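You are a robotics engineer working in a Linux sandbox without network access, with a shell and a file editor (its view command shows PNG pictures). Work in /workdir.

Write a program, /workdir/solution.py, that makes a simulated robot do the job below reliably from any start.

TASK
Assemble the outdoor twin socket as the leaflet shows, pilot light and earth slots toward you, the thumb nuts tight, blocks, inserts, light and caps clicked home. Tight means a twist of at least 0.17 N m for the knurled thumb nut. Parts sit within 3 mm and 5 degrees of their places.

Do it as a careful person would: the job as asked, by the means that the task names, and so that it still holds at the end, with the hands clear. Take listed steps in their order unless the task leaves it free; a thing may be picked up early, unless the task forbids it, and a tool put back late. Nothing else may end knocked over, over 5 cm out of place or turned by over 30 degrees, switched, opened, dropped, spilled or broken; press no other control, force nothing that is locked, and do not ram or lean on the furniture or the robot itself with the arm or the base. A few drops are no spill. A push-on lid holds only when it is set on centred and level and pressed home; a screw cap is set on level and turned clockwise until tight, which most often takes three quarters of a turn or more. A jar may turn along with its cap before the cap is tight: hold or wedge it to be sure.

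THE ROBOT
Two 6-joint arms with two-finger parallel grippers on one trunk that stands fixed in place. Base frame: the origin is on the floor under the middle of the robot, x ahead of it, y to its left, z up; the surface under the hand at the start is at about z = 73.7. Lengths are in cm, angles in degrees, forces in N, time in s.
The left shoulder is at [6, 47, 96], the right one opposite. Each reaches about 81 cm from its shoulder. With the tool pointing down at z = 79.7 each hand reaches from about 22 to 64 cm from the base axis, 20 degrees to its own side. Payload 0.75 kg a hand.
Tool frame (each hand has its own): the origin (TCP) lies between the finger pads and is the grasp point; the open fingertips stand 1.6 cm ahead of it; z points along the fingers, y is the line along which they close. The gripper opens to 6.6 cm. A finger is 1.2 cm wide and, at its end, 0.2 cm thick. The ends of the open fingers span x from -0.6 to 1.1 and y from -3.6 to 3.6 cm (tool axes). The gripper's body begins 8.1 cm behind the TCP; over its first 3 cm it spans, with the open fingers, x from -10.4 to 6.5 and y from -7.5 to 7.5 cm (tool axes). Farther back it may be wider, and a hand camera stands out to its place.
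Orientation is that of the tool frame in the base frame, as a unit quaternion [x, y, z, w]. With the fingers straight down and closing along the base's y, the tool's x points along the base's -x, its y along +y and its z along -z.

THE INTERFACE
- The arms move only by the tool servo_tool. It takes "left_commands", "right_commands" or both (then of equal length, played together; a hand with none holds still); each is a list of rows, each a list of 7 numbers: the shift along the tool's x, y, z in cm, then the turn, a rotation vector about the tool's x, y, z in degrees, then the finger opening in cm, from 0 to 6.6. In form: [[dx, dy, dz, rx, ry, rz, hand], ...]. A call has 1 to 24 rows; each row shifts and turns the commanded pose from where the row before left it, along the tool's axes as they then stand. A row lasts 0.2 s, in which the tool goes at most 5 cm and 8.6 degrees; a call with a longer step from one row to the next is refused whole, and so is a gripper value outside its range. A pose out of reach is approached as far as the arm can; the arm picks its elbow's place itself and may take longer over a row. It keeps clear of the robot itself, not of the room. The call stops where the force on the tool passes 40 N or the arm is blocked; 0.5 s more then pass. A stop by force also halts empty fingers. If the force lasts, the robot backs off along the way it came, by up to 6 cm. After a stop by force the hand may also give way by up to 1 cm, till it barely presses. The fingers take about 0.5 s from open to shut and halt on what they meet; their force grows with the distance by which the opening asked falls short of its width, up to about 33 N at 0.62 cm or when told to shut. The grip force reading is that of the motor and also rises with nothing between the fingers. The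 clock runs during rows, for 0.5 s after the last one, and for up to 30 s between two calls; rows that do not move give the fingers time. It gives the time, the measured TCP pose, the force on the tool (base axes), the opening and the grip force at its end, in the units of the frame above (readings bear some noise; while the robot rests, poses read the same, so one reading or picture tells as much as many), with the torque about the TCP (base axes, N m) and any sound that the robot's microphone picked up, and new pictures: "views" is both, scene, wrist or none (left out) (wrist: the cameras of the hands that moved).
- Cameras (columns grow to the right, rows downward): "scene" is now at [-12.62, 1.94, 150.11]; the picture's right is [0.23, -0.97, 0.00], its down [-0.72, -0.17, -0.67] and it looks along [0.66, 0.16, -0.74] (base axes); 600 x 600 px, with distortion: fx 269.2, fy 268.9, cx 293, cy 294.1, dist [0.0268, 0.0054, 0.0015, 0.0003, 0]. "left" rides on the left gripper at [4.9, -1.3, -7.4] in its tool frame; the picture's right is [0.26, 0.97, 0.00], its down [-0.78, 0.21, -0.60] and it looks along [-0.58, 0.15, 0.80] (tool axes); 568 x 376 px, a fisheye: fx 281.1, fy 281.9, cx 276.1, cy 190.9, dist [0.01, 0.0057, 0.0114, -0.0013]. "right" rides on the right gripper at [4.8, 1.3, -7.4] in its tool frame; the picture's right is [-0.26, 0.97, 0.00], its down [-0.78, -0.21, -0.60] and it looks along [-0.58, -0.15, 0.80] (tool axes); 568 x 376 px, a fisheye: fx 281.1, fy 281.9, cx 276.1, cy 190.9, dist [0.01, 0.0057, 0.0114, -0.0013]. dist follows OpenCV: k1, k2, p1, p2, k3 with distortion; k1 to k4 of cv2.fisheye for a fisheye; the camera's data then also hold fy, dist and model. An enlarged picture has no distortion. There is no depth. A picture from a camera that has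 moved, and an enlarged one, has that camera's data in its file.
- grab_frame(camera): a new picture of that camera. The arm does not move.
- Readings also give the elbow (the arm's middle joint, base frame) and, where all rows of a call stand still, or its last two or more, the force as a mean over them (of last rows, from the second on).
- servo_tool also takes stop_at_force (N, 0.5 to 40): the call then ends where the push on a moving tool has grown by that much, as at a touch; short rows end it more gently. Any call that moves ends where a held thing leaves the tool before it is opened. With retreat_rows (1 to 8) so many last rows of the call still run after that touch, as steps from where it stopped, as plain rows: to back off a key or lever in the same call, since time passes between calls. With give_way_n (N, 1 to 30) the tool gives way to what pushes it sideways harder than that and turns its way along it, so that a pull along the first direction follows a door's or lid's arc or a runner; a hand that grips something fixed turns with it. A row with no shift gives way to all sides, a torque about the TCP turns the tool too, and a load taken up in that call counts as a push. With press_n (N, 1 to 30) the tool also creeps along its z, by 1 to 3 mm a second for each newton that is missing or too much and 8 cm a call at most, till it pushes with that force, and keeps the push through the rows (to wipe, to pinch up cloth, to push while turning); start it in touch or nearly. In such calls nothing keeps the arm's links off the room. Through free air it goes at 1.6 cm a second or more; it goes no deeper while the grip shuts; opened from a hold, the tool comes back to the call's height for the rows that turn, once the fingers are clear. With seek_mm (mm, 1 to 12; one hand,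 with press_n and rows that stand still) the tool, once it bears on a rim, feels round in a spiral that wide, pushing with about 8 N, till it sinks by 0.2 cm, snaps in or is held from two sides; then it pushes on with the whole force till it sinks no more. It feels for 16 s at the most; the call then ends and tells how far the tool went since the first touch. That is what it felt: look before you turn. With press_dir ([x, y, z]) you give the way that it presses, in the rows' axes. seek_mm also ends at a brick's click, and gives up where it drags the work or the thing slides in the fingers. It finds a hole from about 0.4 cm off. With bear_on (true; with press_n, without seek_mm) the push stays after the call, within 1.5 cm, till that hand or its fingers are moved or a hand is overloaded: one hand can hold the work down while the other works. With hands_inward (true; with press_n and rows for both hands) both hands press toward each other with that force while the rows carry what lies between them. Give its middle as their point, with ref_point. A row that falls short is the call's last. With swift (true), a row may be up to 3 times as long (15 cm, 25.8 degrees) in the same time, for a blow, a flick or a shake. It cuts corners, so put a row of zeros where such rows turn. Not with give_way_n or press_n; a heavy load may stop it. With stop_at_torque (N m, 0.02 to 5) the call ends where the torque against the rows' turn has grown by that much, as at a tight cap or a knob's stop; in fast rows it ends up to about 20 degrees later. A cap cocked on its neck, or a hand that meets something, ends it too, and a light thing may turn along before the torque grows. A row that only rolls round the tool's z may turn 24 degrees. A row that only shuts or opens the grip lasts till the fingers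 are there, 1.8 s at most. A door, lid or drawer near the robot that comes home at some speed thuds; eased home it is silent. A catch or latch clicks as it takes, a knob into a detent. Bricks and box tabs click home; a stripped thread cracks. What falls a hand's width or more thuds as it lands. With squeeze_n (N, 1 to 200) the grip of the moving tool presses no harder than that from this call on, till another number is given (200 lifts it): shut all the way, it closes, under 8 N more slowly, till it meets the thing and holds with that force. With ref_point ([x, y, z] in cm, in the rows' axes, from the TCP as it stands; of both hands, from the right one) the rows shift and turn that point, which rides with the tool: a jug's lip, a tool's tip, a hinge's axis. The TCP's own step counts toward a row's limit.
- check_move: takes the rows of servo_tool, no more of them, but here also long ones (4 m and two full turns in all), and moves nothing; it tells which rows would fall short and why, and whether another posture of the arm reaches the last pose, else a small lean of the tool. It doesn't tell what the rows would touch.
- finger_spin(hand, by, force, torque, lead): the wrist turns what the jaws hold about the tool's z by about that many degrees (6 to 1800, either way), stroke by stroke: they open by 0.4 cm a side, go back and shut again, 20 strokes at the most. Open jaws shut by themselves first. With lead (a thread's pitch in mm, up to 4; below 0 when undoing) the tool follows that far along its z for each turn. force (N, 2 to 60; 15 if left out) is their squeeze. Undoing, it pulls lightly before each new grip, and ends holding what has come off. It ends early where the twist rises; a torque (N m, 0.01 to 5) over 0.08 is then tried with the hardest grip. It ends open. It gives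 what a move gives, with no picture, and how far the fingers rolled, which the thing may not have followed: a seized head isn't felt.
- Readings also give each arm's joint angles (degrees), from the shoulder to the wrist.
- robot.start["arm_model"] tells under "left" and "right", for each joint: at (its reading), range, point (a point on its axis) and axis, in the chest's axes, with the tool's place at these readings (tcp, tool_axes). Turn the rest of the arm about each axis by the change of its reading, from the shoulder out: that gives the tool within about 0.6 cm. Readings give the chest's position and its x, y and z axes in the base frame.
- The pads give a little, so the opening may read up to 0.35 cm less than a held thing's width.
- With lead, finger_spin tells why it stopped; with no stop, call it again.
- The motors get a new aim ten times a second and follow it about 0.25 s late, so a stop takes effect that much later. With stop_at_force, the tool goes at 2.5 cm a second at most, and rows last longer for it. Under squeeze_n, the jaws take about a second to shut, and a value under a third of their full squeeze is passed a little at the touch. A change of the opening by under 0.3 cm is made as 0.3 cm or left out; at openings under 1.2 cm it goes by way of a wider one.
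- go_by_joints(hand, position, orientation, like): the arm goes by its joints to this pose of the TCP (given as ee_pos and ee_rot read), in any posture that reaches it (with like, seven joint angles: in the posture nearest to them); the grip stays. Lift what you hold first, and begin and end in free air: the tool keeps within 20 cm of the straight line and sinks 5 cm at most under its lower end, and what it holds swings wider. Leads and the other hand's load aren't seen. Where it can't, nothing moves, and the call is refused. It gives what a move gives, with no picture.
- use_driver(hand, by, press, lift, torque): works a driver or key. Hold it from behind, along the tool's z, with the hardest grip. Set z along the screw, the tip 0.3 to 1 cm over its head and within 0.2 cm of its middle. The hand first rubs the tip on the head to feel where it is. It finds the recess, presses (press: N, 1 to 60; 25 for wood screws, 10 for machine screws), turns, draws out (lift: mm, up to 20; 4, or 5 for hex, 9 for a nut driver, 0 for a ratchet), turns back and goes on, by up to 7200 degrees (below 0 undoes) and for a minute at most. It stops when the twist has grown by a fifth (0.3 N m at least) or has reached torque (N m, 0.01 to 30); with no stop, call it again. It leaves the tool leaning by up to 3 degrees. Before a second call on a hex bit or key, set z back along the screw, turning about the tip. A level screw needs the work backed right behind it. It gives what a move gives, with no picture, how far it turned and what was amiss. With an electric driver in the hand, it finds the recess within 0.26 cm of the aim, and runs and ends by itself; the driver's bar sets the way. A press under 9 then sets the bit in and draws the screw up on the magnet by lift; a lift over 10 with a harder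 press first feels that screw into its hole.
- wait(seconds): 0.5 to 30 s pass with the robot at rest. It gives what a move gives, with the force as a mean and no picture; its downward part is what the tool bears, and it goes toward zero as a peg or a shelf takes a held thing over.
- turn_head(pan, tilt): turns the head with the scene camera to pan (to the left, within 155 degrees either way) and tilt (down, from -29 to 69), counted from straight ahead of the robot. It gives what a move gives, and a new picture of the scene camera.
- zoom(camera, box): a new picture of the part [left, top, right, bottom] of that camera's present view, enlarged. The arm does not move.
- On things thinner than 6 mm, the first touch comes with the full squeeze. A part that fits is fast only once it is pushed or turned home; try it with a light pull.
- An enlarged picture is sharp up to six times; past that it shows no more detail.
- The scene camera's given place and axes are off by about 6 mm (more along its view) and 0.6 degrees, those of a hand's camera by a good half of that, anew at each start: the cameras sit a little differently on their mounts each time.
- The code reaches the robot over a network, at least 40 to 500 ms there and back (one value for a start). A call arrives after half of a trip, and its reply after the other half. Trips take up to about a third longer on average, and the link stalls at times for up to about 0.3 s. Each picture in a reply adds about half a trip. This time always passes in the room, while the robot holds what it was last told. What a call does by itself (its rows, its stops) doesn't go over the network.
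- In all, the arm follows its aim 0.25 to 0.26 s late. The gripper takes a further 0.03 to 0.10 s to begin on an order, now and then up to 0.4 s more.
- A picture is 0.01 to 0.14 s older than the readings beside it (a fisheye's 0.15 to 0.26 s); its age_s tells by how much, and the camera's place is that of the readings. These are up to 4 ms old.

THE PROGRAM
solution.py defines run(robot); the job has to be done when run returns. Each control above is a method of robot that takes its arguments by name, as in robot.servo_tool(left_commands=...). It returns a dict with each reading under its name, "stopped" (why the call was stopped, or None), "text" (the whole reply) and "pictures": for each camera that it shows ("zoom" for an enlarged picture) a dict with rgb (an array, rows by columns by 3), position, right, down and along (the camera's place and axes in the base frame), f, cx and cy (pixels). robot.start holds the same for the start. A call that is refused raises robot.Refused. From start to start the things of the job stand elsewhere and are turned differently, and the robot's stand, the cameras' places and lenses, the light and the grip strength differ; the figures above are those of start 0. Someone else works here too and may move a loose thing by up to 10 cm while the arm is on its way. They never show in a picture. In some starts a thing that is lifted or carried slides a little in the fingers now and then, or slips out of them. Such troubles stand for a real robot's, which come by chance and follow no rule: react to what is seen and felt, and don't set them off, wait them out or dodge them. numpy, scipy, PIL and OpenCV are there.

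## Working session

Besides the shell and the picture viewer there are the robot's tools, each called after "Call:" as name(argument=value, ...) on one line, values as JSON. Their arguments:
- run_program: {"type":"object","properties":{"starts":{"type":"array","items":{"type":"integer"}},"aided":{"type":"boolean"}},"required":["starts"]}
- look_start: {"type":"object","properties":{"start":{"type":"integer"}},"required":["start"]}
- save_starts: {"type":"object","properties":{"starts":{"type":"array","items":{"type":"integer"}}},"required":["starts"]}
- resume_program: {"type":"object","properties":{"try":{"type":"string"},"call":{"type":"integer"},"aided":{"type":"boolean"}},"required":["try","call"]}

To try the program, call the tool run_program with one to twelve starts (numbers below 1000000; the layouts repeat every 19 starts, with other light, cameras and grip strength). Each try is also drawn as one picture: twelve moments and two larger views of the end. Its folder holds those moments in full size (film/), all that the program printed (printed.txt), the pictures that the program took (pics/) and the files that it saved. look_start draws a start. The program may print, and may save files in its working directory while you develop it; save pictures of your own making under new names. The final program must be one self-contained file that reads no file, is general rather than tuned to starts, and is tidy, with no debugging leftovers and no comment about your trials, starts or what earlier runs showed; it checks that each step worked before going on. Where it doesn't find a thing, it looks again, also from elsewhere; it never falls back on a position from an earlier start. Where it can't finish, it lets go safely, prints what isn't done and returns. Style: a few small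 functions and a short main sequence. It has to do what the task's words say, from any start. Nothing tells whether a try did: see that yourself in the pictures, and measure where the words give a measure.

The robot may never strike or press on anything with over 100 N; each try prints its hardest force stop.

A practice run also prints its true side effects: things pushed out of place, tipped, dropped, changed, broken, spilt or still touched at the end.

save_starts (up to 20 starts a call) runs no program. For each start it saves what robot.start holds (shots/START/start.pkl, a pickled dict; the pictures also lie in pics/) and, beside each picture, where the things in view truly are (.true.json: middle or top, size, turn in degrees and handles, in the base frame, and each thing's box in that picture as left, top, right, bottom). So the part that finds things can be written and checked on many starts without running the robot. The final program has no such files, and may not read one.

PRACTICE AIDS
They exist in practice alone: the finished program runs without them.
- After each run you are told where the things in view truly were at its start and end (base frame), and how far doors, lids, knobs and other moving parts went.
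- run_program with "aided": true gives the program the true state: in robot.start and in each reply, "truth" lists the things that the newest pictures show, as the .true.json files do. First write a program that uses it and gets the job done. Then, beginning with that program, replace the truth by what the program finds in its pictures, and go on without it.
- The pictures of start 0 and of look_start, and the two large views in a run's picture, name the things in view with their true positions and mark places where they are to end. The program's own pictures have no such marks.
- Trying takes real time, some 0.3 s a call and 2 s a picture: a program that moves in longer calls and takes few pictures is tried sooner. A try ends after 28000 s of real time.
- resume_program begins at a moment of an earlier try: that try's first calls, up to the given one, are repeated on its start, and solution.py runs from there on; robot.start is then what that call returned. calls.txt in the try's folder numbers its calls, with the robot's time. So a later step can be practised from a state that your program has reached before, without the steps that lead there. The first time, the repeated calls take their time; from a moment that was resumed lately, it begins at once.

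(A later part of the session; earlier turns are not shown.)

```bash
cd /workdir && cat src/h_bench.py src/i_act.py dev/hooks.py dev/e10.py
```

```text
# ---------------------------------------------------------------- the bench

KIT = {**dict.fromkeys(BLOCKS.values(), 1), NUT: 4, CAP: 2, INSERT: 2, LIGHT: 1, GROMMET: 2}


class Part:
    def __init__(self, kind, pose):
        self.kind, self.pose, self.fitted = kind, pose, False
        self.shunned = np.zeros(len(kind.grasps))

    @property
    def middle(self):
        return middle_of(self.kind, self.pose)


class Bench:
    """The robot and what it knows of the things before it."""

    def __init__(self, robot):
        self.robot, self.parts = robot, []
        self.arms = [Arm(robot, side) for side in ('left', 'right')]
        for arm in self.arms:
            arm.move([arm.rest])
        self.head = picture_pose(robot.turn_head(pan=0, tilt=52)['pictures']['scene'])
        self.find_jig()

    def head_view(self, point, radius):
        picture = enlarge(self.robot, 'scene', carry(inv(self.head) @ self.jig, [point])[0], radius)
        return View(picture, inv(self.jig) @ picture_pose(picture))

    def find_jig(self):
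        """Tries the box at each large blue patch, and then fits the whole jig and the leaflet."""
        self.jig = shift(48, 0, 75)
        view = self.head_view((0, 0, 0), 52)
        _, _, sizes, middles = cv2.connectedComponentsWithStats(view.likeness(PANEL.colour).astype(np.uint8))
        guesses = view.on_plane(middles[np.argsort(-sizes[:, 4])[1:5]], 3) - 3 * Z
        fits = [self.head_view(at + 3 * Z, 16).locate(BOX, shift(at), doubt([1.5, 1.5, 1.5, .6, .6, 7]), 4000) for at in guesses]
        box = max(fits, key=lambda fit: fit.score)
        self.jig = self.jig @ view.locate(JIG, box.pose, 9 * inv(box.info) + doubt([.1] * 6)).pose
        self.leaflet = find_leaflet(self.head_view((20, -10, 0), 36))
        level = shift(self.jig[:3, 3]) @ turn(Z, untwist(self.jig)[5])
        for arm in self.arms:
            arm.base = inv(level)
        view = self.head_view((-2, 24, 0), 20)
        for kind, x in ((PANEL, 5), (GASKET, -10)):
            self.parts.append(Part(kind, view.locate(kind.shape, shift(x, 24, 1.2), doubt([1, 1, .1, .2, .2, 4])).pose))
        log('jig', untwist(self.jig), box.match, 'leaflet', untwist(self.leaflet))  # DEV

    def things(self, but=None):
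        return [*((p.kind.shape, p.pose) for p in self.parts if p is not but),
                (JIG, np.eye(4)), (BACK, np.eye(4)), (LEAFLET, self.leaflet)]

    def relief(self, but=None):
        return Relief(self.things(but))

    def explained(self, view, but=None):
        for thing in self.things(but):
            view.explain(*thing)
        return view

    def level(self, point):
        """Height of what a part at this place would lie on."""
        if abs(point[1] - 24) < 6 and -16 < point[0] < 11:
            return 1.2
        return ground(point)

    def missing(self, kind):
        return KIT[kind] - sum(part.kind is kind for part in self.parts)

    def collect(self, views, places, radius):
        """Adds the missing parts that these views show round these places."""
        sights = [(min(views, key=lambda v: abs(v.project([at]) / v.size - .5).max()), at, radius) for at in np.array(places, float)]
        for kind in filter(self.missing, KIT):
            for fit in spot(kind, sights, self.missing(kind) + 2, 3):
                part = Part(kind, fit.pose)
                apart = all(shape.distance(carry(inv(pose), [part.middle]))[0] > .3 for shape, pose in self.things())
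                if self.missing(kind) and apart and fit.score > (.15 if kind.colour[2] else .28):
                    self.parts.append(part)
                    log('found', kind.name, part.middle, 'tilt %d score %.2f' % (angle(fit.pose[:3, 2], Z), fit.score))  # DEV
                    for view in views:
                        view.explain(kind.shape, fit.pose)

    def survey(self):
        """Looks for the missing parts from the head."""
        self.use(None)
        views = [self.explained(self.head_view((x, y, 0), 19)) for x in (-9, 11) for y in (-34, -12, 10)]
        self.collect(views, [(x, y, 0) for x in (-14, 0, 14) for y in range(-41, 20, 14)], 7.5)

    def use(self, arm):
        """Sends the other arm out of the way."""
        for other in self.arms:
            if other is not arm and abs(other.joints - other.rest).max() > 8:
                travel(other, self.relief(), other.rest)

    def sight_box(self, arm, view, but=None, drift=1.):
        """Calibrates the arm on the box and what is fitted to it, if this view shows them well."""
        shape, play = Shape(BOX.step).add(BOX), doubt(drift * np.array([.05, .05, .03, .05, .05, .2]))
        for part in self.parts:
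            if part.fitted and part is not but:
                shape.add(part.kind.shape, part.pose)
        fit = view.locate(shape, np.eye(4), view.cov + 4 * play + doubt([.05] * 3 + [.2] * 3, view.pose))
        snap('box', view, [(shape, fit.pose)], fit.match, fit.count, untwist(fit.pose))  # DEV
        if fit.match > .4 and fit.count > 30:
            arm.cov[:6, :6] += play
            arm.learn(view, fit, view.joints)
            change = arm.camera_at(view.joints)[0] @ inv(view.pose)
            view.pose, view.covers = change @ view.pose, [(shape, change @ pose, grow) for shape, pose, grow in view.covers]

    def calibrate(self, arm):
        """Shows the box and its own fingers to the hand's camera, in postures as unlike as can be."""
        self.use(arm)
        relief = self.relief()
        tools, costs, _ = viewpoints(arm, relief, 6 * Z, 20)
        postures = arm.joints_at(tools[costs < costs.min() + 3])
        chosen = [postures[postures[:, 5].argmin()]]
        for _ in range(5):
            chosen.append(postures[norm((postures[:, None] - chosen) * (0, 0, 0, 1, 1, .4), axis=2).min(1).argmax()])
        for k, joints in enumerate(sorted(chosen, key=lambda q: q[5])):
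            arm.opening = OPEN if k % 2 else 3.
            travel(arm, relief, joints)
            arm.grip(arm.opening)
            view = arm.look(3 * Z, 14)
            fingers, tool = fingers_shape(round(arm.width, 2)), view.covers.pop()[1]
            fit = view.locate(fingers, tool, doubt([.05] * 6) + adjoint(arm.mount) @ arm.cov[12:, 12:] @ adjoint(arm.mount).T)
            snap('fingers', view, [(fingers, fit.pose)], fit.match, untwist(inv(tool) @ fit.pose))  # DEV
            arm.learn(view, fit, None)
            view.covers.append((fingers, fit.pose, .12))
            self.sight_box(arm, view, drift=0)
        log('calibrated', arm.side, untwist(inv(arm.base)), arm.offsets, untwist(inv(arm.given_mount) @ arm.mount))  # DEV

    def examine(self, part):
        """Looks at a part from close by, from several sides if it is unclear how it lies."""
        relief, ways, seen_from = self.relief(), [], []
        options = [(arm, *viewpoints(arm, relief, part.middle, 12 + part.kind.radius * 1.5)) for arm in self.arms]
        arm, tools, costs, directions = min(options, key=lambda o: np.sort(o[2])[:80].clip(0, 9).mean())
        self.use(arm)
        for _ in range(3):
            repeat = sum(8 * (directions @ d - .75).clip(0) * 4 for d in seen_from)
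            best = np.argmin(costs + repeat + abs(arm.joints_at(tools) - arm.joints).max(1) / 200)
            seen_from.append(directions[best])
            arm.opening = OPEN
            travel(arm, relief, arm.joints_at(tools[best]))
            view = self.explained(arm.look(part.middle, part.kind.radius + 3.5), part)
            if ways:
                fits = [seat_fit(view, part.kind, way.pose) for way in ways]
                ways = [fit._replace(score=fit.score + way.score) for fit, way in zip(fits, ways)]
            else:
                ways = spot(part.kind, [(view, part.middle * (1, 1, 0) + ground(part.middle) * Z, 2.)], 1, 7)
            ways.sort(key=lambda way: -way.score)
            ways = [way for k, way in enumerate(ways) if not any(same_attitude(part.kind, way.pose, w.pose, 20) for w in ways[:k])]
            snap('examine', view, [(part.kind.shape, w.pose) for w in ways[:1]], part.kind.name, np.array([(w.score, w.match) for w in ways[:3]]).ravel())  # DEV
            if not ways or ways[0].match < .35:
                return False
            part.pose = ways[0].pose
            if len(ways) == 1 or ways[0].score > ways[1].score + .05:
                break
        return True


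# ---------------------------------------------------------------- handling

def above(tool, height):
    """The tool drawn back upward, in the plane of its fingers."""
    return shift(height * unit(Z - tool[2, 1] * tool[:3, 1])) @ tool


def settle(arm, tool, point, within, tries=4):
    """Brings the tool to a pose until this point of it is near enough to its place."""
    for k in range(tries):
        miss = (carry(arm.pose, [point]) - carry(tool, [point]))[0]
        log('      settle', miss, arm.joints - arm.joints_at(tool))  # DEV
        if norm(miss / within) < 1:
            break
        arm.slide(tool)


class Hold:
    """A part in a hand."""

    def __init__(self, bench, arm, part, grasp):
        self.bench, self.arm, self.part = bench, arm, part
        kind, self.width = part.kind, part.kind.widths[grasp]
        bench.use(arm)
        arm.opening = min(self.width + PLAY, OPEN)
        travel(arm, bench.relief(), arm.joints_at(above(part.pose @ kind.grasps[grasp], 3.5)))
        view = bench.explained(arm.look(part.middle, kind.radius + 3), part)
        fit = seat_fit(view, kind, part.pose, bench.level)
        snap('pick', view, [(kind.shape, fit.pose)], fit.match, untwist(inv(part.pose) @ fit.pose))  # DEV
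        if fit.match < .35:
            raise Setback('it is not where it was')
        part.pose, tool = fit.pose, fit.pose @ kind.grasps[grasp]
        settle(arm, above(tool, 1.6), TIP, (.3, .3, .6))
        settle(arm, tool, TIP, (.25, .25, .22))
        off = untwist(shift(-TIP) @ inv(tool) @ arm.pose @ shift(TIP)) * (1, 0, 1, 0, 1, 0)
        self.grasp = kind.grasps[grasp] @ shift(TIP) @ twist(off) @ shift(-TIP)
        arm.grip(0)
        log('gripped', arm.width, 'of', self.width, 'force', arm.reply[arm.side + '_grip_force'], 'off', off)  # DEV
        arm.slide(above(tool, 2.5))
        self.check()

    def check(self, at_box=False):
        """Makes sure that the part is in the fingers, and sees how it sits there."""
        arm, kind = self.arm, self.part.kind
        if abs(arm.width - self.width + .1) > .5:
            raise Setback('it is not in the fingers')
        self.part.pose = arm.pose @ inv(self.grasp)
        view = arm.look(self.part.middle, max(kind.radius + 2, 6.5 * at_box))
        tool = view.covers[0][1]
        fit = view.locate(kind.shape, tool @ inv(self.grasp), doubt((.15, .05, .15, 1.5, 4, 1.5), self.grasp @ shift(TIP)), 600)
        snap('held', view, [(kind.shape, fit.pose)], fit.match, untwist(shift(-TIP) @ inv(tool) @ fit.pose @ self.grasp @ shift(TIP)), 'w', arm.width)  # DEV
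        if fit.match < .3:
            raise Setback('it has slipped')
        self.grasp = inv(fit.pose) @ tool
        if at_box:
            view.covers.append((kind.shape, fit.pose, .1))
            self.bench.sight_box(arm, view)
        self.part.pose = arm.pose @ inv(self.grasp)

    def carry_over(self, pose):
        load = carry(inv(self.grasp), self.part.kind.points)
        travel(self.arm, self.bench.relief(self.part), self.arm.joints_at(pose @ self.grasp), load)

    def miss(self, goal):
        return (self.arm.pose @ inv(self.grasp) - goal)[:3, 3]

    def let_go(self):
        arm = self.arm
        self.part.pose = arm.pose @ inv(self.grasp)
        arm.play([arm.joints], .3)
        arm.grip(self.width + PLAY)
        arm.slide(above(arm.pose, 3.5))

    def put_down(self, pose):
        self.carry_over(shift(2 * Z) @ pose)
        self.check()
        self.arm.slide(shift(.7 * Z) @ pose @ self.grasp)
        self.arm.slide(shift(-.2 * Z) @ pose @ self.grasp, .2, trust=0)
        log('put', self.miss(pose))  # DEV
        self.let_go()

    def aim(self, pose):
        """Joint angles that give the part this place and heading, with waist and elbow left as they stand."""
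        arm, used, kept = self.arm, [1, 3, 4, 5], [0, 1, 2, 5]
        slope = adjoint(self.grasp) @ forward(arm.side, arm.joints + arm.offsets)[1]
        joints = arm.joints.copy()
        joints[used] += np.linalg.solve(slope[np.ix_(kept, used)], untwist(self.grasp @ inv(arm.pose) @ pose)[kept])
        return joints

    def hover(self, mouth):
        self.check(at_box=True)
        settle(self.arm, shift(.7 * Z) @ mouth @ self.grasp, inv(self.grasp)[:3, 3], (.2, .2, .35))

    def peck(self, mouth):
        """Lowers the part by the shoulder alone, and lifts it again unless it has sunk in."""
        dip = .6 * np.eye(6)[1]
        self.arm.move(self.aim(mouth) + np.outer((-.4, .3, 1), dip), .5, TRUST * (FRICTION < .2))
        log('   peck', self.miss(mouth), untwist(inv(mouth) @ self.arm.pose @ inv(self.grasp))[3:], self.arm.force)  # DEV
        if self.miss(mouth)[2] < -.25:
            self.check(at_box=True)
            feet = carry(inv(mouth) @ self.part.pose, self.part.kind.points * (1, 1, 0))
            log('   seen', untwist(inv(mouth) @ self.part.pose), feet[:, 2].max())  # DEV
            if feet[:, 2].max() < -.2:
                return True
        self.arm.move([self.aim(mouth) - dip], .5)
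        return False


def bear_down(arm, point, newtons):
    """Commands that make this point of the tool push straight down with that force."""
    slope = (adjoint(shift(-point)) @ forward(arm.side, arm.joints + arm.offsets)[1])[:3]
    torques = np.degrees(-newtons * arm.pose[2, :3] @ slope)
    return arm.joints + torques / STIFFNESS + FRICTION * np.clip(torques / 50, -1, 1)


# ================================================================ development only
import pickle, time, copy, traceback
np.set_printoptions(precision=2, suppress=True, linewidth=220)
class Counted:
    def __init__(s, robot): s.r, s.n, s.t, s.start, s.Refused = robot, 0, 0., robot.start, robot.Refused
    def __getattr__(s, name):
        def call(**k):
            s.n += 1
            r = getattr(s.r, name)(**k); s.t = r.get('time', s.t)
            extra = [l for l in r['text'].split('\n') if l.strip() and not l.startswith(('time', 'left_', 'right_', 'chest', 'head pan', 'left joints', 'right joints'))]
            if extra and name not in ('zoom', 'turn_head'): log('  >>', ' | '.join(extra)[:300])
            return r
        return call
DEV = dict(robot=None, snaps=0, file=None)
def log(*a):
    r = DEV['robot']
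    if DEV['file'] is None: DEV['file'] = open('log.txt', 'w') if r else __import__('sys').stdout
    print('[%d %.0f]' % (r.n, r.t) if r else '', *['%.2f' % x if isinstance(x, float) else x for x in a], file=DEV['file'], flush=True)
def snap(name, view, items, *text):
    DEV['snaps'] += 1; n = '%03d_%s' % (DEV['snaps'], name); log('   #' + n, *text); os.makedirs('snaps', exist_ok=True)
    im = (255 * (view.rgb[..., ::-1] / 255.) ** .7).astype('u1').copy()
    for k, (s, p) in enumerate(items):
        for u in view.project(carry(p, view.visible(s, p)[0])):
            cv2.circle(im, tuple(int(x) for x in u * 16), 13, [(0, 255, 0), (255, 0, 255), (0, 255, 255)][k % 3], -1, cv2.LINE_AA, 4)
    cv2.imwrite('snaps/%s.jpg' % n, im, [cv2.IMWRITE_JPEG_QUALITY, 88])
    with open('snaps/%s.pkl' % n, 'wb') as f:
        Saver(f).dump(dict(jpg=cv2.imencode('.jpg', view.rgb[..., ::-1], [cv2.IMWRITE_JPEG_QUALITY, 97, cv2.IMWRITE_JPEG_SAMPLING_FACTOR, cv2.IMWRITE_JPEG_SAMPLING_FACTOR_444])[1], f=view.f, cx=view.centre[0] + .5, cy=view.centre[1] + .5, pose=view.pose, covers=view.covers, items=items, explained=np.packbits(view.explained)))
def _named():
    kinds = [*BLOCKS.values(), GROMMET, GASKET, PANEL, NUT, INSERT, LIGHT, CAP]
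    return {**{k.name: k for k in kinds}, **{k.name + '.shape': k.shape for k in kinds}, 'robot': DEV['robot'],
            **{k: globals()[k] for k in 'BOX JIG BACK LEAFLET Shape Arm Bench Part View Fit'.split()}}
class Saver(pickle.Pickler):
    def persistent_id(s, o):
        if not hasattr(s, 'ids'): s.ids = {id(v): k for k, v in _named().items() if v is not None}
        return s.ids.get(id(o))
class Loader(pickle.Unpickler):
    def persistent_load(s, k): return _named()[k]
def checkpoint(bench, name):
    r = DEV['robot']; log('CHECKPOINT', name, 'cpu %.0f' % time.process_time()); os.makedirs('state', exist_ok=True)
    lens = {c: {**p, 'rgb': np.zeros(p['rgb'].shape[:2] + (0,))} for c, p in r.start['pictures'].items()}
    with open('state/%d.pkl' % r.n, 'wb') as f: Saver(f).dump((bench, lens, r.n, r.t))
def resumed(robot):
    """The state saved at the moment that this try resumes, if any."""
    DEV['robot'] = robot = Counted(robot)
    if robot.start['time'] < 1: return robot, None
    import glob
    best = None
    for fn in sorted(glob.glob('/workdir/runs/*/state/*.pkl'), reverse=True)[:600]:
        try: bench, lens, n, t = Loader(open(fn, 'rb')).load()
        except Exception: continue
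        d = abs(t - robot.start['time']) / 30 + sum(norm(np.array(a.reply[a.side + '_joint angles']) - robot.start[a.side + '_joint angles']) for a in bench.arms)
        if best is None or d < best[0]: best = d, fn, bench, lens, n
    robot.start = {**robot.start, 'pictures': best[3]}; robot.n = best[4]; log('RESUMED', best[:2])
    return robot, best[2]
def loadsnap(fn):
    d = Loader(open(fn, 'rb')).load(); d['rgb'] = cv2.imdecode(d['jpg'], 1)[..., ::-1].copy(); v = View(d, d['pose'], d['covers'])
    v.explained = np.unpackbits(d['explained']).reshape(v.explained.shape); return v, d['items']

def seek(hold, mouth, n):
    arm = hold.arm
    arm.move(hold.aim(mouth) + np.outer((-.3, 0, .1), np.eye(6)[1]), .5, 0); log('   touch', hold.miss(mouth), arm.force)
    arm.read(arm.robot.servo_tool(**{arm.side + '_commands': [[0.] * 7] * 2}, press_n=n, seek_mm=3, press_dir=[float(x) for x in -arm.pose[2, :3]]))
    arm.command = arm.joints.copy()
    log('   seek', hold.miss(mouth), arm.force, arm.width); hold.check(True); log('   seen', untwist(inv(mouth) @ hold.part.pose))
    return hold.miss(mouth)[2] < -.25
def spin(hold, goal):
    arm, bench = hold.arm, hold.bench; relief = bench.relief(hold.part)
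    angles = np.arange(180, -181, -5.); ring_ = turn(Z, angles)
    ok = hold_costs(arm, relief, goal @ ring_ @ hold.grasp, np.array([hold.width])) < 7
    q = arm.joints_at(goal @ ring_ @ hold.grasp); ok[1:] &= abs(np.diff(q, axis=0)).max(1) < 30
    i = j = 36
    while i > 0 and ok[i - 1]: i -= 1
    while j < 72 and ok[j + 1]: j += 1
    log('arc', angles[i], angles[j], 'tilt', angle(hold.grasp[:3, 2], -Z), q[i], q[j])
    h, total, first = hold.miss(goal)[2], 0, 36
    for n in range(45):
        path = lambda dz: arm.joints_at(shift((h + dz) * Z) @ goal @ ring_ @ hold.grasp)
        try: arm.play(arm.lead(path(-.3)[first:j + 1][::2]), 1, stop_at_torque=.12, squeeze_n=15); stop = False
        except Setback: stop = True
        a = untwist(inv(goal) @ arm.pose @ inv(hold.grasp)); total += angles[first] - a[5]
        log('  stroke', n, 'total %d' % total, a, arm.force, arm.torque, arm.width)
        if stop and n > 0:
            for k in range(5):
                arm.play([arm.command + arm.joints_at(goal @ turn(Z, -1.) @ inv(goal) @ arm.pose) - arm.joints] * 4, .3, squeeze_n=200)
                log('  tighten', untwist(inv(goal) @ arm.pose @ inv(hold.grasp)), arm.force, arm.torque)
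        now = int(np.abs(angles - a[5]).argmin())
        arm.grip(3.3); arm.move([*path(0)[i:now + 1][::-2], path(0)[i]], 1); first = i
        if n % 3 == 0 or stop:
            view = arm.look(goal[:3, 3], 6); fit = view.locate(NUT.shape, shift(h * Z) @ goal, doubt([.1, .1, .2, 3, 3, .1])); snap('nut', view, [(NUT.shape, fit.pose)], fit.match, untwist(inv(goal) @ fit.pose))
            if fit.match < .35: break
            h = (fit.pose - goal)[2, 3]
        if stop and n > 0: break
        arm.opening = 0; arm.play([arm.command] * 2, .5, squeeze_n=15)
    arm.play([arm.command], .5, squeeze_n=200)
def fit_one(bench, part, goal, entry, press, use_seek):
    kind = part.kind; goals = goal @ kind.twins
    for moves in range(4):
        if kind.radius < 5 and not bench.examine(part): raise Setback('gone')
        arm, grasp, poses, left = plan_moves(bench.arms, bench.relief(part), part, goals, 0)
        hold = Hold(bench, arm, part, grasp)
        cost = hold_costs(arm, bench.relief(part), poses @ hold.grasp, np.array([hold.width])) + left
        best = cost.argmin(); log('place', best, len(goals), cost[best], untwist(poses[best]), arm.joints_at(poses[best] @ hold.grasp).round())
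        if not np.isfinite(cost[best]):
            cost = hold_costs(arm, bench.relief(part), poses @ kind.grasps[grasp], np.array([hold.width])) + left; best = cost.argmin()
        if best >= len(goals):
            hold.put_down(poses[best]); continue
        goal = goals[best]; mouth = shift(entry * Z) @ goal
        hold.carry_over(shift(2 * Z) @ mouth); done = False
        for r in range(5):
            hold.hover(mouth)
            if use_seek and r < 2:
                done = seek(hold, mouth, 6)
                if not done: arm.slide(shift(Z) @ arm.pose, trust=1.)
            else: done = any(hold.peck(mouth) for _ in range(7))
            if done or (kind is NUT and r == 2): break
        log('IN' if done else 'NOT IN', kind.name, 'seek' if use_seek and r < 2 else 'peck')
        if kind is NUT:
            if not done: arm.move([hold.aim(shift(-.3 * Z) @ mouth)], .2, 0)
            spin(hold, goal)
        elif done:
            arm.slide(shift(-.3 * Z) @ goal @ hold.grasp, .1, trust=0); log('down', hold.miss(goal), arm.force)
            clicks = arm.clicks
            for f in press:
                arm.play([bear_down(arm, inv(hold.grasp)[:3, 3], f)] * 4, .3); log('push', f, hold.miss(goal), arm.force, arm.width)
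                if arm.clicks > clicks: break
            arm.play([bear_down(arm, TIP, 2)] * 2, .3)
            hold.check(True); log('seen', untwist(inv(goal) @ part.pose))
        else:
            hold.put_down(laid(kind, goal, free_places(bench.relief(part), kind)[0]) if kind.radius < 5 else shift(-10, 24, 1.2) @ turn(Z, untwist(goal)[5])); return
        hold.let_go()
        view = arm.look(part.middle, max(8, kind.radius + 2)); view.covers.append((kind.shape, part.pose, .2)); bench.sight_box(arm, view); view.covers.pop(); view.covers += [(s, p, -.05) for s, p in bench.things(part)]
        fit = view.locate(kind.shape, goal, doubt([.1, .1, .2, 2, 2, 2])); snap('after', view, [(kind.shape, fit.pose)], fit.match, untwist(inv(goal) @ fit.pose))
        part.pose, part.fitted = goal, True
        return
def run(robot):
    robot, bench = resumed(robot)
    if bench is None:
        bench = Bench(robot); bench.survey()
        for arm in bench.arms: bench.calibrate(arm)
        bench.step = 0
    panel = shift(0, 0, 6.2); parity = bench.jig[0, 3] > 47
    jobs = ([(BLOCKS['green'], shift(0, -4.4, FLOOR), .71, (5, 10, 15, 20, 26))] + [(GROMMET, shift(0, a * 8.345, 2.7) @ turn(Z, 90), 3.1, (4, 8, 15)) for a in (-1, 1)] + [(GASKET, shift(0, 0, 5.8), 1.73, (3,)), (PANEL, panel, 1.33, (3, 6))]
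            + [(NUT, shift(*STUDS[3], 6.8), .73, ())] + [(INSERT, panel @ shift(0, -3, BOSS_TOP - FLANGE), 2.46, (5, 10, 15, 20, 26)), (LIGHT, panel @ shift(*LIGHT_HOLE, PLATE - COLLAR), 1.14, (5, 10, 15, 20, 26)), (CAP, panel @ shift(0, -3, .6), 2.22, (5, 10, 15, 20, 26))])
    try:
        while bench.step < len(jobs):
            kind, *job = jobs[bench.step]; checkpoint(bench, kind.name)
            try:
                parts = [p for p in bench.parts if p.kind is kind and not p.fitted]
                if parts: fit_one(bench, min(parts, key=lambda p: norm(p.middle - job[0][:3, 3])), *job, parity)
            except Setback as e:
                log('SETBACK', e)
                for arm in bench.arms: arm.grip(max(arm.opening, arm.width + 1))
            bench.step += 1
        checkpoint(bench, 'end'); bench.use(None)
    except Exception: log(traceback.format_exc())
    pickle.dump(DEV['trace'], open('trace.pkl', 'wb'))
```

```bash
cd /workdir && cat dev/lg.sh dev/env.py dev/ed.py dev/tools.py dev/mont.py; ls runs; ls runs/016_start3; wc -l runs/016_*/log.txt; nproc; free -g
```

```text
#!/bin/bash
# lg.sh run pattern
sed -E "s/ *>> (left|right) joints allow a turn about the tool's z of: \[[^]]*\]( \|)?//" runs/$1/log.txt | grep -vE '^\[[0-9]+ [0-9]+\] *$' | grep -E "${2:-.}" | grep -vE "${3:-^$}" | sed -E 's/ +/ /g; s/\[ /[/g; s/ \]/]/g' | cut -c1-200
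import glob
for _f in sorted(glob.glob('/workdir/src/*.py'))+['/workdir/dev/hooks.py','/workdir/dev/tools.py']:
    exec(compile(open(_f).read(),_f,'exec'))
def sub(fn,a,b):
    s=open(fn).read(); assert a in s,(fn,a); open(fn,'w').write(s.replace(a,b,1))
def between(fn,a,b,new):
    s=open(fn).read(); i=s.index(a); j=s.index(b,i) if b else len(s); open(fn,'w').write(s[:i]+new+s[j:])
import pickle,sys,time,glob
sys.path.insert(0,'/workdir/dev')
from mont import mont
np.set_printoptions(precision=3,suppress=True,linewidth=170)
def cam_pose(c):
    T=shift(c['position']); T[:3,:3]=Rotation.from_matrix(np.array([c['right'],c['down'],c['along']]).T).as_matrix(); return T
def draw(v,items,scale=1,gamma=.7,crop=None):
    im=(255*(v.rgb[...,::-1]/255.)**gamma).astype('u1'); o=np.zeros(2)
    pts=[v.project(carry(p,v.visible(s,p)[0])) for s,p in items]
    if crop:
        a=np.vstack(pts); c=(a.min(0)+a.max(0))/2; h=np.ptp(a,axis=0).max()*.58; o=c-h; scale=crop/(2*h)
        im=cv2.warpAffine(im,np.array([[scale,0,-o[0]*scale],[0,scale,-o[1]*scale]]),(crop,crop),flags=cv2.INTER_CUBIC)
    else: im=cv2.warpAffine(im,np.array([[scale,0,0],[0,scale,0.]]),tuple((v.size*scale).astype(int)),flags=cv2.INTER_CUBIC)
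    for k,a in enumerate(pts):
        for u in a: cv2.circle(im,tuple(((u-o)*scale*16).astype(int)),12,[(0,255,0),(255,0,255),(0,255,255)][k%3],-1,cv2.LINE_AA,4)
    return im
def fit_dims(make,par,obs,fixed=(),iters=6,reach0=5,cov=None,sig=.3):
    """obs: list of [view,pose]; joint fit of dims and poses"""
    names=[k for k in par if k not in fixed]; par=dict(par)
    for it in range(iters):
        reach=max(2,reach0-it); S=make(**par); Ss=[make(**{**par,k:par[k]+1e-4}) for k in names]
        H=np.eye(len(names))/sig**2; g=np.zeros(len(names)); keep=[]; res=[]
        for o in obs:
            v,T=o[:2]; P,A,m=v.visible(S,T); px,n,J=v.trace(T,P,A); eye=(inv(T)@v.pose)[:3,3]
            D=np.array([((v.project(carry(T,s.outline(eye)[0][m]))-px)*n).sum(1)/1e-4 if len(s.edges)==len(S.edges) else 0*px[:,0] for s in Ss]).T
            e,c=v.offsets(px,n,reach); w=(c**2/(c**2+2))**3/(1+(e/(reach/2))**2)**2
            Hp=inv(J.T@(J*w[:,None])+inv(doubt([1,1,1,3,3,3]) if cov is None else cov)); B=D.T@(J*w[:,None]); gp=J.T@(w*e)
            H+=D.T@(D*w[:,None])-B@Hp@B.T; g+=D.T@(w*e)-B@Hp@gp; keep.append((Hp,B,gp)); res.append(np.sqrt((w*e*e).sum()/w.sum()))
        d=np.linalg.solve(H,g)
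        for o,(Hp,B,gp) in zip(obs,keep): o[1]=o[1]@twist(Hp@(gp-B.T@d))
        for k,x in zip(names,d): par[k]+=x
    sd=np.sqrt(np.diag(inv(H)))
    print('rms',np.mean(res).round(3),', '.join('%s=%.3f%s'%(k,par[k],'?' if s>.02 else '') for k,s in zip(names,sd)))
    return par
def sheet(ims,cols,s=None,name='/tmp/m.png'):
    if s: ims=[cv2.resize(i,(s,s),interpolation=cv2.INTER_AREA) for i in ims]
    ims=list(ims)
    while len(ims)%cols: ims.append(0*ims[0])
    cv2.imwrite(name,np.vstack([np.hstack(ims[k:k+cols]) for k in range(0,len(ims),cols)]))
def ortho(v,T,xr,yr,ppc=60,gamma=.55,grid=1):
    """picture warped onto the plane z=0 of frame T"""
    xs=np.arange(xr[0],xr[1],1/ppc); ys=np.arange(yr[1],yr[0],-1/ppc); g=np.stack([*np.meshgrid(xs,ys),np.zeros((len(ys),len(xs)))],-1)
    u=v.project(carry(T,g.reshape(-1,3))).reshape(len(ys),len(xs),2).astype('f4')
    im=(255*(cv2.remap(v.rgb,u,None,cv2.INTER_CUBIC)[...,::-1]/255.)**gamma).astype('u1').copy()
    for x in np.arange(np.ceil(xr[0]/grid)*grid,xr[1],grid):
        cv2.putText(im,'%g'%x,(int((x-xr[0])*ppc)-4,12),0,.4,(0,255,255))
        for y in np.arange(np.ceil(yr[0]/grid)*grid,yr[1],grid):
            cv2.circle(im,(int(round((x-xr[0])*ppc)),int(round((yr[1]-y)*ppc))),1,(0,255,0),-1); cv2.putText(im,'%g'%y,(0,int((yr[1]-y)*ppc)+4),0,.4,(0,255,255))
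    return im
def frame(o,x,y):
    T=shift(o); T[:3,:3]=np.array([x,y,np.cross(x,y)]).T; return T
def fit_all(make,par,views,sig,iters=8,reach0=8,quiet=False):
    """make(par,i)->(shape,pose) ; par dict of floats; sig dict (missing: fixed)"""
    par=dict(par); p0={k:0 if k[0]=="v" else x for k,x in par.items()}; names=list(sig)
    for it in range(iters):
        reach=max(2,reach0-it); H=np.diag([1/sig[k]**2 for k in names]); g=H@np.array([p0[k]-par[k] for k in names]); res=[]
        for i,v in enumerate(views):
            S,T=make(par,i); P,A,m=v.visible(S,T); px,n,J=v.trace(T,P,A); D=[]
            for k in names:
                s,t=make({**par,k:par[k]+1e-4},i)
                D.append(((v.project(carry(t,s.outline((inv(t)@v.pose)[:3,3])[0][m]))-px)*n).sum(1)/1e-4 if len(s.edges)==len(S.edges) else 0*px[:,0])
            D=np.array(D).T; e,c=v.offsets(px,n,reach); w=(c**2/(c**2+2))**3/(1+(e/(reach/2))**2)**2
            H=H+D.T@(D*w[:,None]); g=g+D.T@(w*e); res.append(np.sqrt((w*e*e).sum()/w.sum()))
        d=np.linalg.solve(H,g)
        for k,x in zip(names,d): par[k]+=x
    sd=np.sqrt(np.diag(inv(H)))
    if not quiet: print('rms',np.mean(res).round(3),', '.join('%s=%.3f%s'%(k,par[k],'?' if s>.02 else '') for k,s in zip(names,sd)))
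    return par
def things(r):
    tr=r['truth']; return tr['things'] if isinstance(tr,dict) else tr
def true_jig(tr):
    pn=[t for t in tr if 'panel' in t['name']][0]; g=[t for t in tr if 'gasket' in t['name']][0]
    d=np.array(pn['centre'])-g['centre']; an=np.degrees(np.arctan2(d[1],d[0]))
    return shift(*pn['centre'][:2],pn['foot_top_z'][0]-1.2)@turn(Z,an)@shift(-5,-24,0)
def survey(st): return pickle.load(open(glob.glob(f'/workdir/runs/00[67]_start{st}/survey.pkl')[0],'rb'))
SURVEYS=[*range(14),15,17]
def is_kind(t,k): return all(w in t['name'] for w in k.name.split())
def plot(series,w=420,h=260,title='',lines=False,xl=None,yl=None):
    im=np.full((h,w,3),255,'u1'); xs=np.concatenate([np.ravel(s[0]) for s in series]); ys=np.concatenate([np.ravel(s[1]) for s in series])
    x0,x1=xl or (xs.min(),xs.max()+1e-9); y0,y1=yl or (ys.min(),ys.max()+1e-9); P=lambda x,y:np.c_[38+(np.ravel(x)-x0)/(x1-x0)*(w-46),h-18-(np.ravel(y)-y0)/(y1-y0)*(h-34)].astype(np.int32)
    def ticks(a,b):
        s=10**np.floor(np.log10((b-a)/3)); s*=next(k for k in (1,2,5,10) if (b-a)/s/k<9); return np.arange(np.ceil(a/s),b/s)*s
    for x in ticks(x0,x1): u=P(x,y0)[0]; cv2.line(im,(u[0],16),(u[0],h-18),(220,)*3); cv2.putText(im,'%g'%x,(u[0]-8,h-4),0,.35,0)
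    for y in ticks(y0,y1): u=P(x0,y)[0]; cv2.line(im,(38,u[1]),(w,u[1]),(220,)*3); cv2.putText(im,'%g'%y,(1,u[1]+3),0,.35,0)
    for k,(x,y) in enumerate(series):
        c=[(200,0,0),(0,0,220),(0,150,0),(0,140,255),(160,0,160),(0,0,0)][k%6]
        if lines: cv2.polylines(im,[P(x,y)],False,c,1,cv2.LINE_AA)
        for u in P(x,y): cv2.circle(im,tuple(u),1 if lines else 2,c,-1)
    cv2.putText(im,title,(40,12),0,.42,0); return im
import sys,cv2,numpy as np
def mont(files,out,cols=2,rot=False,size=None):
    ims=[cv2.imread(f) if isinstance(f,str) else f for f in files]
    if rot: ims=[cv2.rotate(i,cv2.ROTATE_180) for i in ims]
    if size: ims=[cv2.resize(i,None,fx=size/max(i.shape[:2]),fy=size/max(i.shape[:2]),interpolation=cv2.INTER_AREA) for i in ims]
    h=max(i.shape[0] for i in ims); w=max(i.shape[1] for i in ims)
    rows=(len(ims)+cols-1)//cols
    M=np.zeros((rows*h,cols*w,3),np.uint8)
    for k,i in enumerate(ims):
        i=i.copy()
        if isinstance(files[k],str): cv2.putText(i,files[k].split('/')[-1][:-4],(3,12),0,0.45,(0,255,255),1)
        M[k//cols*h:k//cols*h+i.shape[0],k%cols*w:k%cols*w+i.shape[1]]=i
    cv2.imwrite(out,M)
if __name__=='__main__':
    import argparse
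    a=argparse.ArgumentParser(); a.add_argument('f',nargs='+'); a.add_argument('-o',default='/tmp/m.png'); a.add_argument('-c',type=int,default=2); a.add_argument('-r',action='store_true'); a.add_argument('-s',type=int)
    a=a.parse_args(); mont(a.f,a.o,a.c,a.r,a.s)
002_start1
003_start1
004_start1
005_start1
006_start0
006_start1
006_start10
006_start11
006_start2
006_start3
006_start4
006_start5
006_start6
006_start7
006_start8
006_start9
007_start12
007_start13
007_start15
007_start17
008_start3
009_start3
010_start3
011_start12
011_start3
012_start1
012_start12
012_start3
012_start6
013_start3
014_start3
015_start1
015_start12
015_start6
016_start1
016_start12
016_start3
016_start6
calls.txt
film
film.png
log.txt
pics
printed.txt
snaps
solution.py
state
trace.pkl
  414 runs/016_start1/log.txt
  263 runs/016_start12/log.txt
  408 runs/016_start3/log.txt
  293 runs/016_start6/log.txt
 1378 total
2
               total        used        free      shared  buff/cache   available
Mem:               3           0           3           0           0           3
Swap:              0           0           0
```

```bash
cd /workdir && grep -v -E 'settle|#0|#1' runs/016_start6/log.txt | cut -c1-200 | head -220
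```

```text
[10 9] jig [42.87  3.12 74.24 -0.09  0.29 -1.57] 0.85 leaflet [ 22.4 -11.   -1.    0.    0.   10. ]
[16 9] found red block [-13.14 -25.42   0.81] tilt 90 score 0.41
[16 9] found blue block [-16.73 -32.93   0.81] tilt 90 score 0.34
[16 9] found green block [-16.18 -17.34   0.8 ] tilt 90 score 0.48
[16 9] found nut [ -2.07 -31.34   0.64] tilt 0 score 0.49
[16 9] found nut [ -1.07 -23.53   0.63] tilt 0 score 0.48
[16 9] found nut [-16.17 -10.01   0.62] tilt 0 score 0.48
[16 9] found nut [ 12.94 -24.84   0.63] tilt 0 score 0.44
[16 9] found cap [ -7.24 -15.33   1.24] tilt 0 score 0.51
[16 9] found cap [-13.25  -3.1    1.24] tilt 0 score 0.50
[16 9] found insert [  6.72 -21.92   1.68] tilt 0 score 0.56
[16 9] found insert [  2.01 -39.75   0.69] tilt 0 score 0.53
[16 9] found light [ -3.9  -27.17   0.79] tilt 89 score 0.21
[16 9] found grommet [11.75 -1.41  1.52] tilt 0 score 0.50
[16 9] found grommet [ -5.5  -21.41   1.57] tilt 0 score 0.41
[35 77] calibrated left [43.5   3.39 74.15  0.    0.01 -1.6 ] [-0.63 -0.03  0.24  0.74 -1.22 -0.06] [-0.12  0.19  0.28 -0.05 -0.21  0.75]
[56 119] calibrated right [42.97  3.7  74.26 -0.05 -0.01 -1.44] [-0.44 -0.23  0.06  1.32  1.63  1.1 ] [-0.36 -0.1   0.11  0.15  0.16  0.26]
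[56 119] CHECKPOINT green block cpu 31
[58 122] plan right cost 10.0 take 4.7 w 2.60 tilt 56 [ 83.  49.  94. -50.  77. 146.]
[60 127]   >> right hand out of reach, approached as far as the arm can: row 7 (row 7: the arm would meet the robot's body; short by 0.3 cm and 7.0 degrees)
[61 128]   >> right hand out of reach, approached as far as the arm can: row 1 (row 1: the arm would meet the robot's body; short by 1.1 cm and 1.0 degrees)
[63 130]   >> right hand out of reach, approached as far as the arm can: row 1 (row 1: the arm would meet the robot's body; short by 0.9 cm and 2.0 degrees)
[64 130]   >> right hand out of reach, approached as far as the arm can: row 1 (row 1: the arm would meet the robot's body; short by 0.7 cm and 2.0 degrees)
[65 131]   >> right hand out of reach, approached as far as the arm can: row 1 (row 1: the arm would meet the robot's body; short by 0.7 cm and 2.0 degrees)
[66 132]   >> right hand out of reach, approached as far as the arm can: row 1 (row 1: the arm would meet the robot's body; short by 0.7 cm and 2.0 degrees)
[67 133]   >> right hand out of reach, approached as far as the arm can: row 1 (row 1: the arm would meet the robot's body; short by 0.6 cm and 3.0 degrees)
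[68 134]   >> right hand out of reach, approached as far as the arm can: row 1 (row 1: the arm would meet the robot's body; short by 1.0 cm and 3.0 degrees)
[69 135]   >> right hand out of reach, approached as far as the arm can: row 1 (row 1: the arm would meet the robot's body; short by 1.1 cm and 3.0 degrees)
[70 136]   >> right hand out of reach, approached as far as the arm can: row 1 (row 1: the arm would meet the robot's body; short by 1.0 cm and 3.0 degrees)
[71 138] gripped 0.00 of 2.60 force 25.50 off [-4.11 -0.   -2.18  0.   11.03 -0.  ]
[72 138]   >> right hand out of reach, approached as far as the arm can: row 1 (row 1: the arm would meet the robot's body; short by 1.0 cm and 1.0 degrees)
[72 138] SETBACK it is not in the fingers
[74 141] CHECKPOINT grommet cpu 33
[80 159] plan left cost 11.5 take 5.7 w 3.20 tilt 39 [ -32.   65.   45.  -41.   53. -105.]
[88 179] gripped 3.11 of 3.20 force 33.20 off [ 0.17  0.   -0.07  0.   -0.14 -0.  ]
[90 180] place 157 2 5.39 [-10.  -9.   0.   0.   0. 165.] [-73.  49.  78.  51.  44.  86.]
[94 193]   >> left hand out of reach, approached as far as the arm can: row 3 (row 3: the arm would meet the robot's body; short by 0.7 cm and 0.0 degrees)
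[96 194]   >> left hand out of reach, approached as far as the arm can: row 2 (row 2: the arm would meet the robot's body; short by 0.7 cm and 0.0 degrees)
[97 196]   >> left hand out of reach, approached as far as the arm can: row 3 (row 3: the arm would meet the robot's body; short by 0.5 cm and 0.0 degrees)
[97 196] put [0.72 0.33 4.55]
[105 217] plan right cost 0.9 take 0.4 w 1.10 tilt 6 [ 57.  42.  81.   1.  49. -22.]
[111 227] gripped 1.01 of 1.10 force 32.90 off [ 0.04  0.    0.   -0.    0.2  -0.  ]
[113 229] place 0 2 0.67 [ 0.   -8.35  2.7   0.    0.   90.  ] [52. 51. 58. -8. 67. 54.]
[119 239]    peck [-0.08 -0.07 -0.4 ] [ 0.42  0.65 -0.17] [-2.4 -2.   1. ]
[120 239]    seen [-0.04  0.06 -0.4   0.4   0.9  -0.13] -0.38
[120 239] IN grommet peck
[121 242] down [ 0.11  0.07 -0.01] [0.8 2.1 7.8]
[122 243] push 4 [ 0.12  0.09 -0.01] [0.3 1.6 9.3] 0.99
[123 245] push 8 [ 0.1   0.11 -0.02] [ 1.2 -0.4 11.4] 0.99
[124 246] push 15 [ 0.08  0.11 -0.02] [-0.3 -1.8 16.8] 0.99
[126 248] seen [ 0.05 -0.01  0.02  0.43 -0.18 -0.96]
[130 252] CHECKPOINT grommet cpu 39
[133 258] plan right cost 4.1 take 0.2 w 1.10 tilt 9 [41. 37. 93.  4. 57. 27.]
[139 268] gripped 0.99 of 1.10 force 33.30 off [-0.02  0.   -0.01  0.    0.   -0.  ]
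[141 270] place 157 2 3.84 [-10.  -9.   0.   0.   0. 165.] [ 59.  49.  68.  -4.  70. -15.]
[147 278] put [0.06 0.14 0.01]
[153 286] plan left cost 1.1 take 0.8 w 1.10 tilt 11 [ -58.   54.   58.  -11.   61. -128.]
[163 311] gripped 1.01 of 1.10 force 33.00 off [-0.11  0.    0.1  -0.   -0.2   0.  ]
[165 313] place 0 2 0.43 [ 0.    8.35  2.7   0.    0.   90.  ] [-40.  52.  57.  -6.  82. -37.]
[171 323]    peck [-0.11  0.04 -0.41] [ 0.32 -0.63 -0.  ] [-1.9 -0.2  1.2]
[172 323]    seen [ 0.03  0.12 -0.4   0.21 -0.75  0.1 ] -0.38
[172 323] IN grommet peck
[173 326] down [-0.07  0.02  0.05] [0.3 0.4 5. ]
[174 328] push 4 [-0.06  0.02  0.04] [ 3.2 -4.1 10.2] 0.99
[175 329] push 8 [-0.04  0.04  0.04] [ 1.5 -3.3 14.7] 0.99
[176 331] push 15 [0.01 0.05 0.03] [-0.6 -1.8 20.2] 0.99
[178 332] seen [ 0.03 -0.    0.07 -0.22 -1.11  0.13]
[182 337] CHECKPOINT gasket cpu 45
[182 337] plan left cost 1.4 take 0.3 w 0.70 tilt 3 [-41.  19. 129.   3.  35.  47.]
[188 347] gripped 0.59 of 0.70 force 33.40 off [ 0.01 -0.   -0.03  0.    0.15  0.  ]
[190 349] place 0 2 1.11 [0.  0.  5.8 0.  0.  0. ] [-53.  51.  55.   1.  77.  37.]
[195 358]    peck [-0.05  0.03 -0.39] [ 0.25 -0.02  0.12] [-2.  0.  1.]
[196 358]    seen [-0.02  0.02 -0.4   0.2   0.04  0.13] -0.36
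[196 358] IN gasket peck
[197 361] down [ 0.08 -0.1   0.09] [1.  0.1 5.2]
[198 362] push 3 [-0.02 -0.08  0.08] [-0.6  3.8  5. ] 0.59
[200 363] seen [-0.02 -0.08  0.05  0.19  0.35  0.3 ]
[204 369] CHECKPOINT panel cpu 48
[204 369] plan left cost 0.6 take 0.3 w 4.90 tilt 2 [-22.  38.  88.   2.  57.  45.]
[210 378] gripped 4.89 of 4.90 force 32.40 off [-0.13 -0.   -0.05 -0.   -0.17  0.  ]
[212 380] place 0 1 0.39 [0.  0.  6.2 0.  0.  0. ] [-47.  53.  49.   0.  83.  22.]
[218 390]    peck [-0.04  0.02 -0.41] [0.38 0.27 0.2 ] [-1.8  3.2  0.2]
[219 390]    seen [-0.02 -0.02 -0.43  0.3   0.11  0.46] -0.38
[219 390] IN panel peck
[220 392] down [ 0.   -0.06  0.13] [ 0.6 -1.6  7.4]
[221 393] push 3 [-0.01 -0.07  0.13] [-0.2 -1.6  7.9] 4.89
[222 395] push 6 [-0.01 -0.06  0.14] [ 0.5 -0.6  7.3] 4.89
[224 396] seen [ 0.02 -0.07  0.14 -0.15 -0.06  0.36]
[228 401] CHECKPOINT nut cpu 50
[234 418] SETBACK gone
[236 422] CHECKPOINT insert cpu 50
[239 426] plan right cost 2.0 take 0.6 w 4.60 tilt 11 [35. 39. 87. -6. 41. 18.]
[245 435] gripped 4.45 of 4.60 force 32.50 off [ 0.07  0.    0.13 -0.   -0.11  0.  ]
[247 437] place 0 1 3.88 [ 0.   -3.    5.64  0.    0.    0.  ] [53. 51. 53. -4. 63.  9.]
[253 446]    peck [-0.06 -0.1  -0.51] [-0.71  0.22  0.07] [-2.8 -4.1 -0.3]
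[254 446]    seen [-0.08 -0.06 -0.58 -0.62  0.17  0.29] -0.56
[254 446] IN insert peck
[255 449] down [0.02 0.08 0.14] [0.9 1.2 8.3]
[256 450] push 5 [0.03 0.08 0.12] [2.  3.  9.2] 4.45
[257 452] push 10 [-0.    0.07  0.12] [ 2.1  2.8 11.5] 4.45
[258 453] push 15 [-0.03  0.05  0.11] [ 5.1  5.2 15.3] 4.45
[259 455] push 20 [-0.04  0.04  0.09] [ 4.6  3.4 19.3] 4.45
[260 456] push 26 [-0.07  0.02  0.07] [ 4.6  4.4 22.9] 4.45
[261 458]   >> heard: snap
[262 458] seen [ 0.   -0.03  0.07  0.39  0.22  0.81]
[266 463] CHECKPOINT light cpu 54
[269 469] plan right cost 13.4 take 8.5 w 1.60 tilt 51 [  22.   58.   70.   28.   94. -146.]
[275 480] gripped 1.43 of 1.60 force 32.70 off [-0.06  0.    0.05  0.   -0.42  0.  ]
[277 481] place 24 24 5.99 [-13.   4.   0.   0.   0.   0.] [ 79.  61.  54. -41.  63. -84.]
[280 489]   >> right hand out of reach, approached as far as the arm can: row 2 (row 2: the arm would meet the robot's body; short by 0.6 cm and 0.0 degrees)
[282 490]   >> right hand out of reach, approached as far as the arm can: row 2 (row 2: the arm would meet the robot's body; short by 0.7 cm and 0.0 degrees)
[283 492]   >> right hand out of reach, approached as far as the arm can: row 3 (row 3: the arm would meet the robot's body; short by 0.5 cm and 0.0 degrees)
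[283 492] put [ 0.05 -0.6   4.72]
[285 494]   >> heard: thud
[292 515] SETBACK gone
[294 518] CHECKPOINT cap cpu 57
[299 534] plan right cost 1.1 take 0.6 w 5.70 tilt 11 [65. 43. 82. -3. 42.  6.]
[305 543] gripped 5.61 of 5.70 force 33.10 off [ 0.05 -0.   -0.03  0.    0.24  0.  ]
[307 545] place 0 24 0.56 [ 0.  -3.   6.8  0.   0.   0. ] [52. 51. 51.  0. 65. -8.]
[313 554]    peck [-0.18 -0.16 -0.89] [-1.16  0.9   0.02] [-3.8 -6.4  0.1]
[314 554]    seen [-0.2  -0.14 -0.87 -1.02  0.93 -0.05] -0.80
[314 554] IN cap peck
[315 556] down [0.1  0.09 0.2 ] [1.3 0.8 8.1]
[316 558] push 5 [0.05 0.04 0.19] [-3.7 -3.2  8.2] 5.61
[317 560]   >> heard: snap
[317 560] push 10 [0.02 0.01 0.06] [-2.6 -2.8 12.3] 5.61
[319 561] seen [ 0.01 -0.    0.1   0.18  0.1   0.04]
[323 566] CHECKPOINT end cpu 60
```

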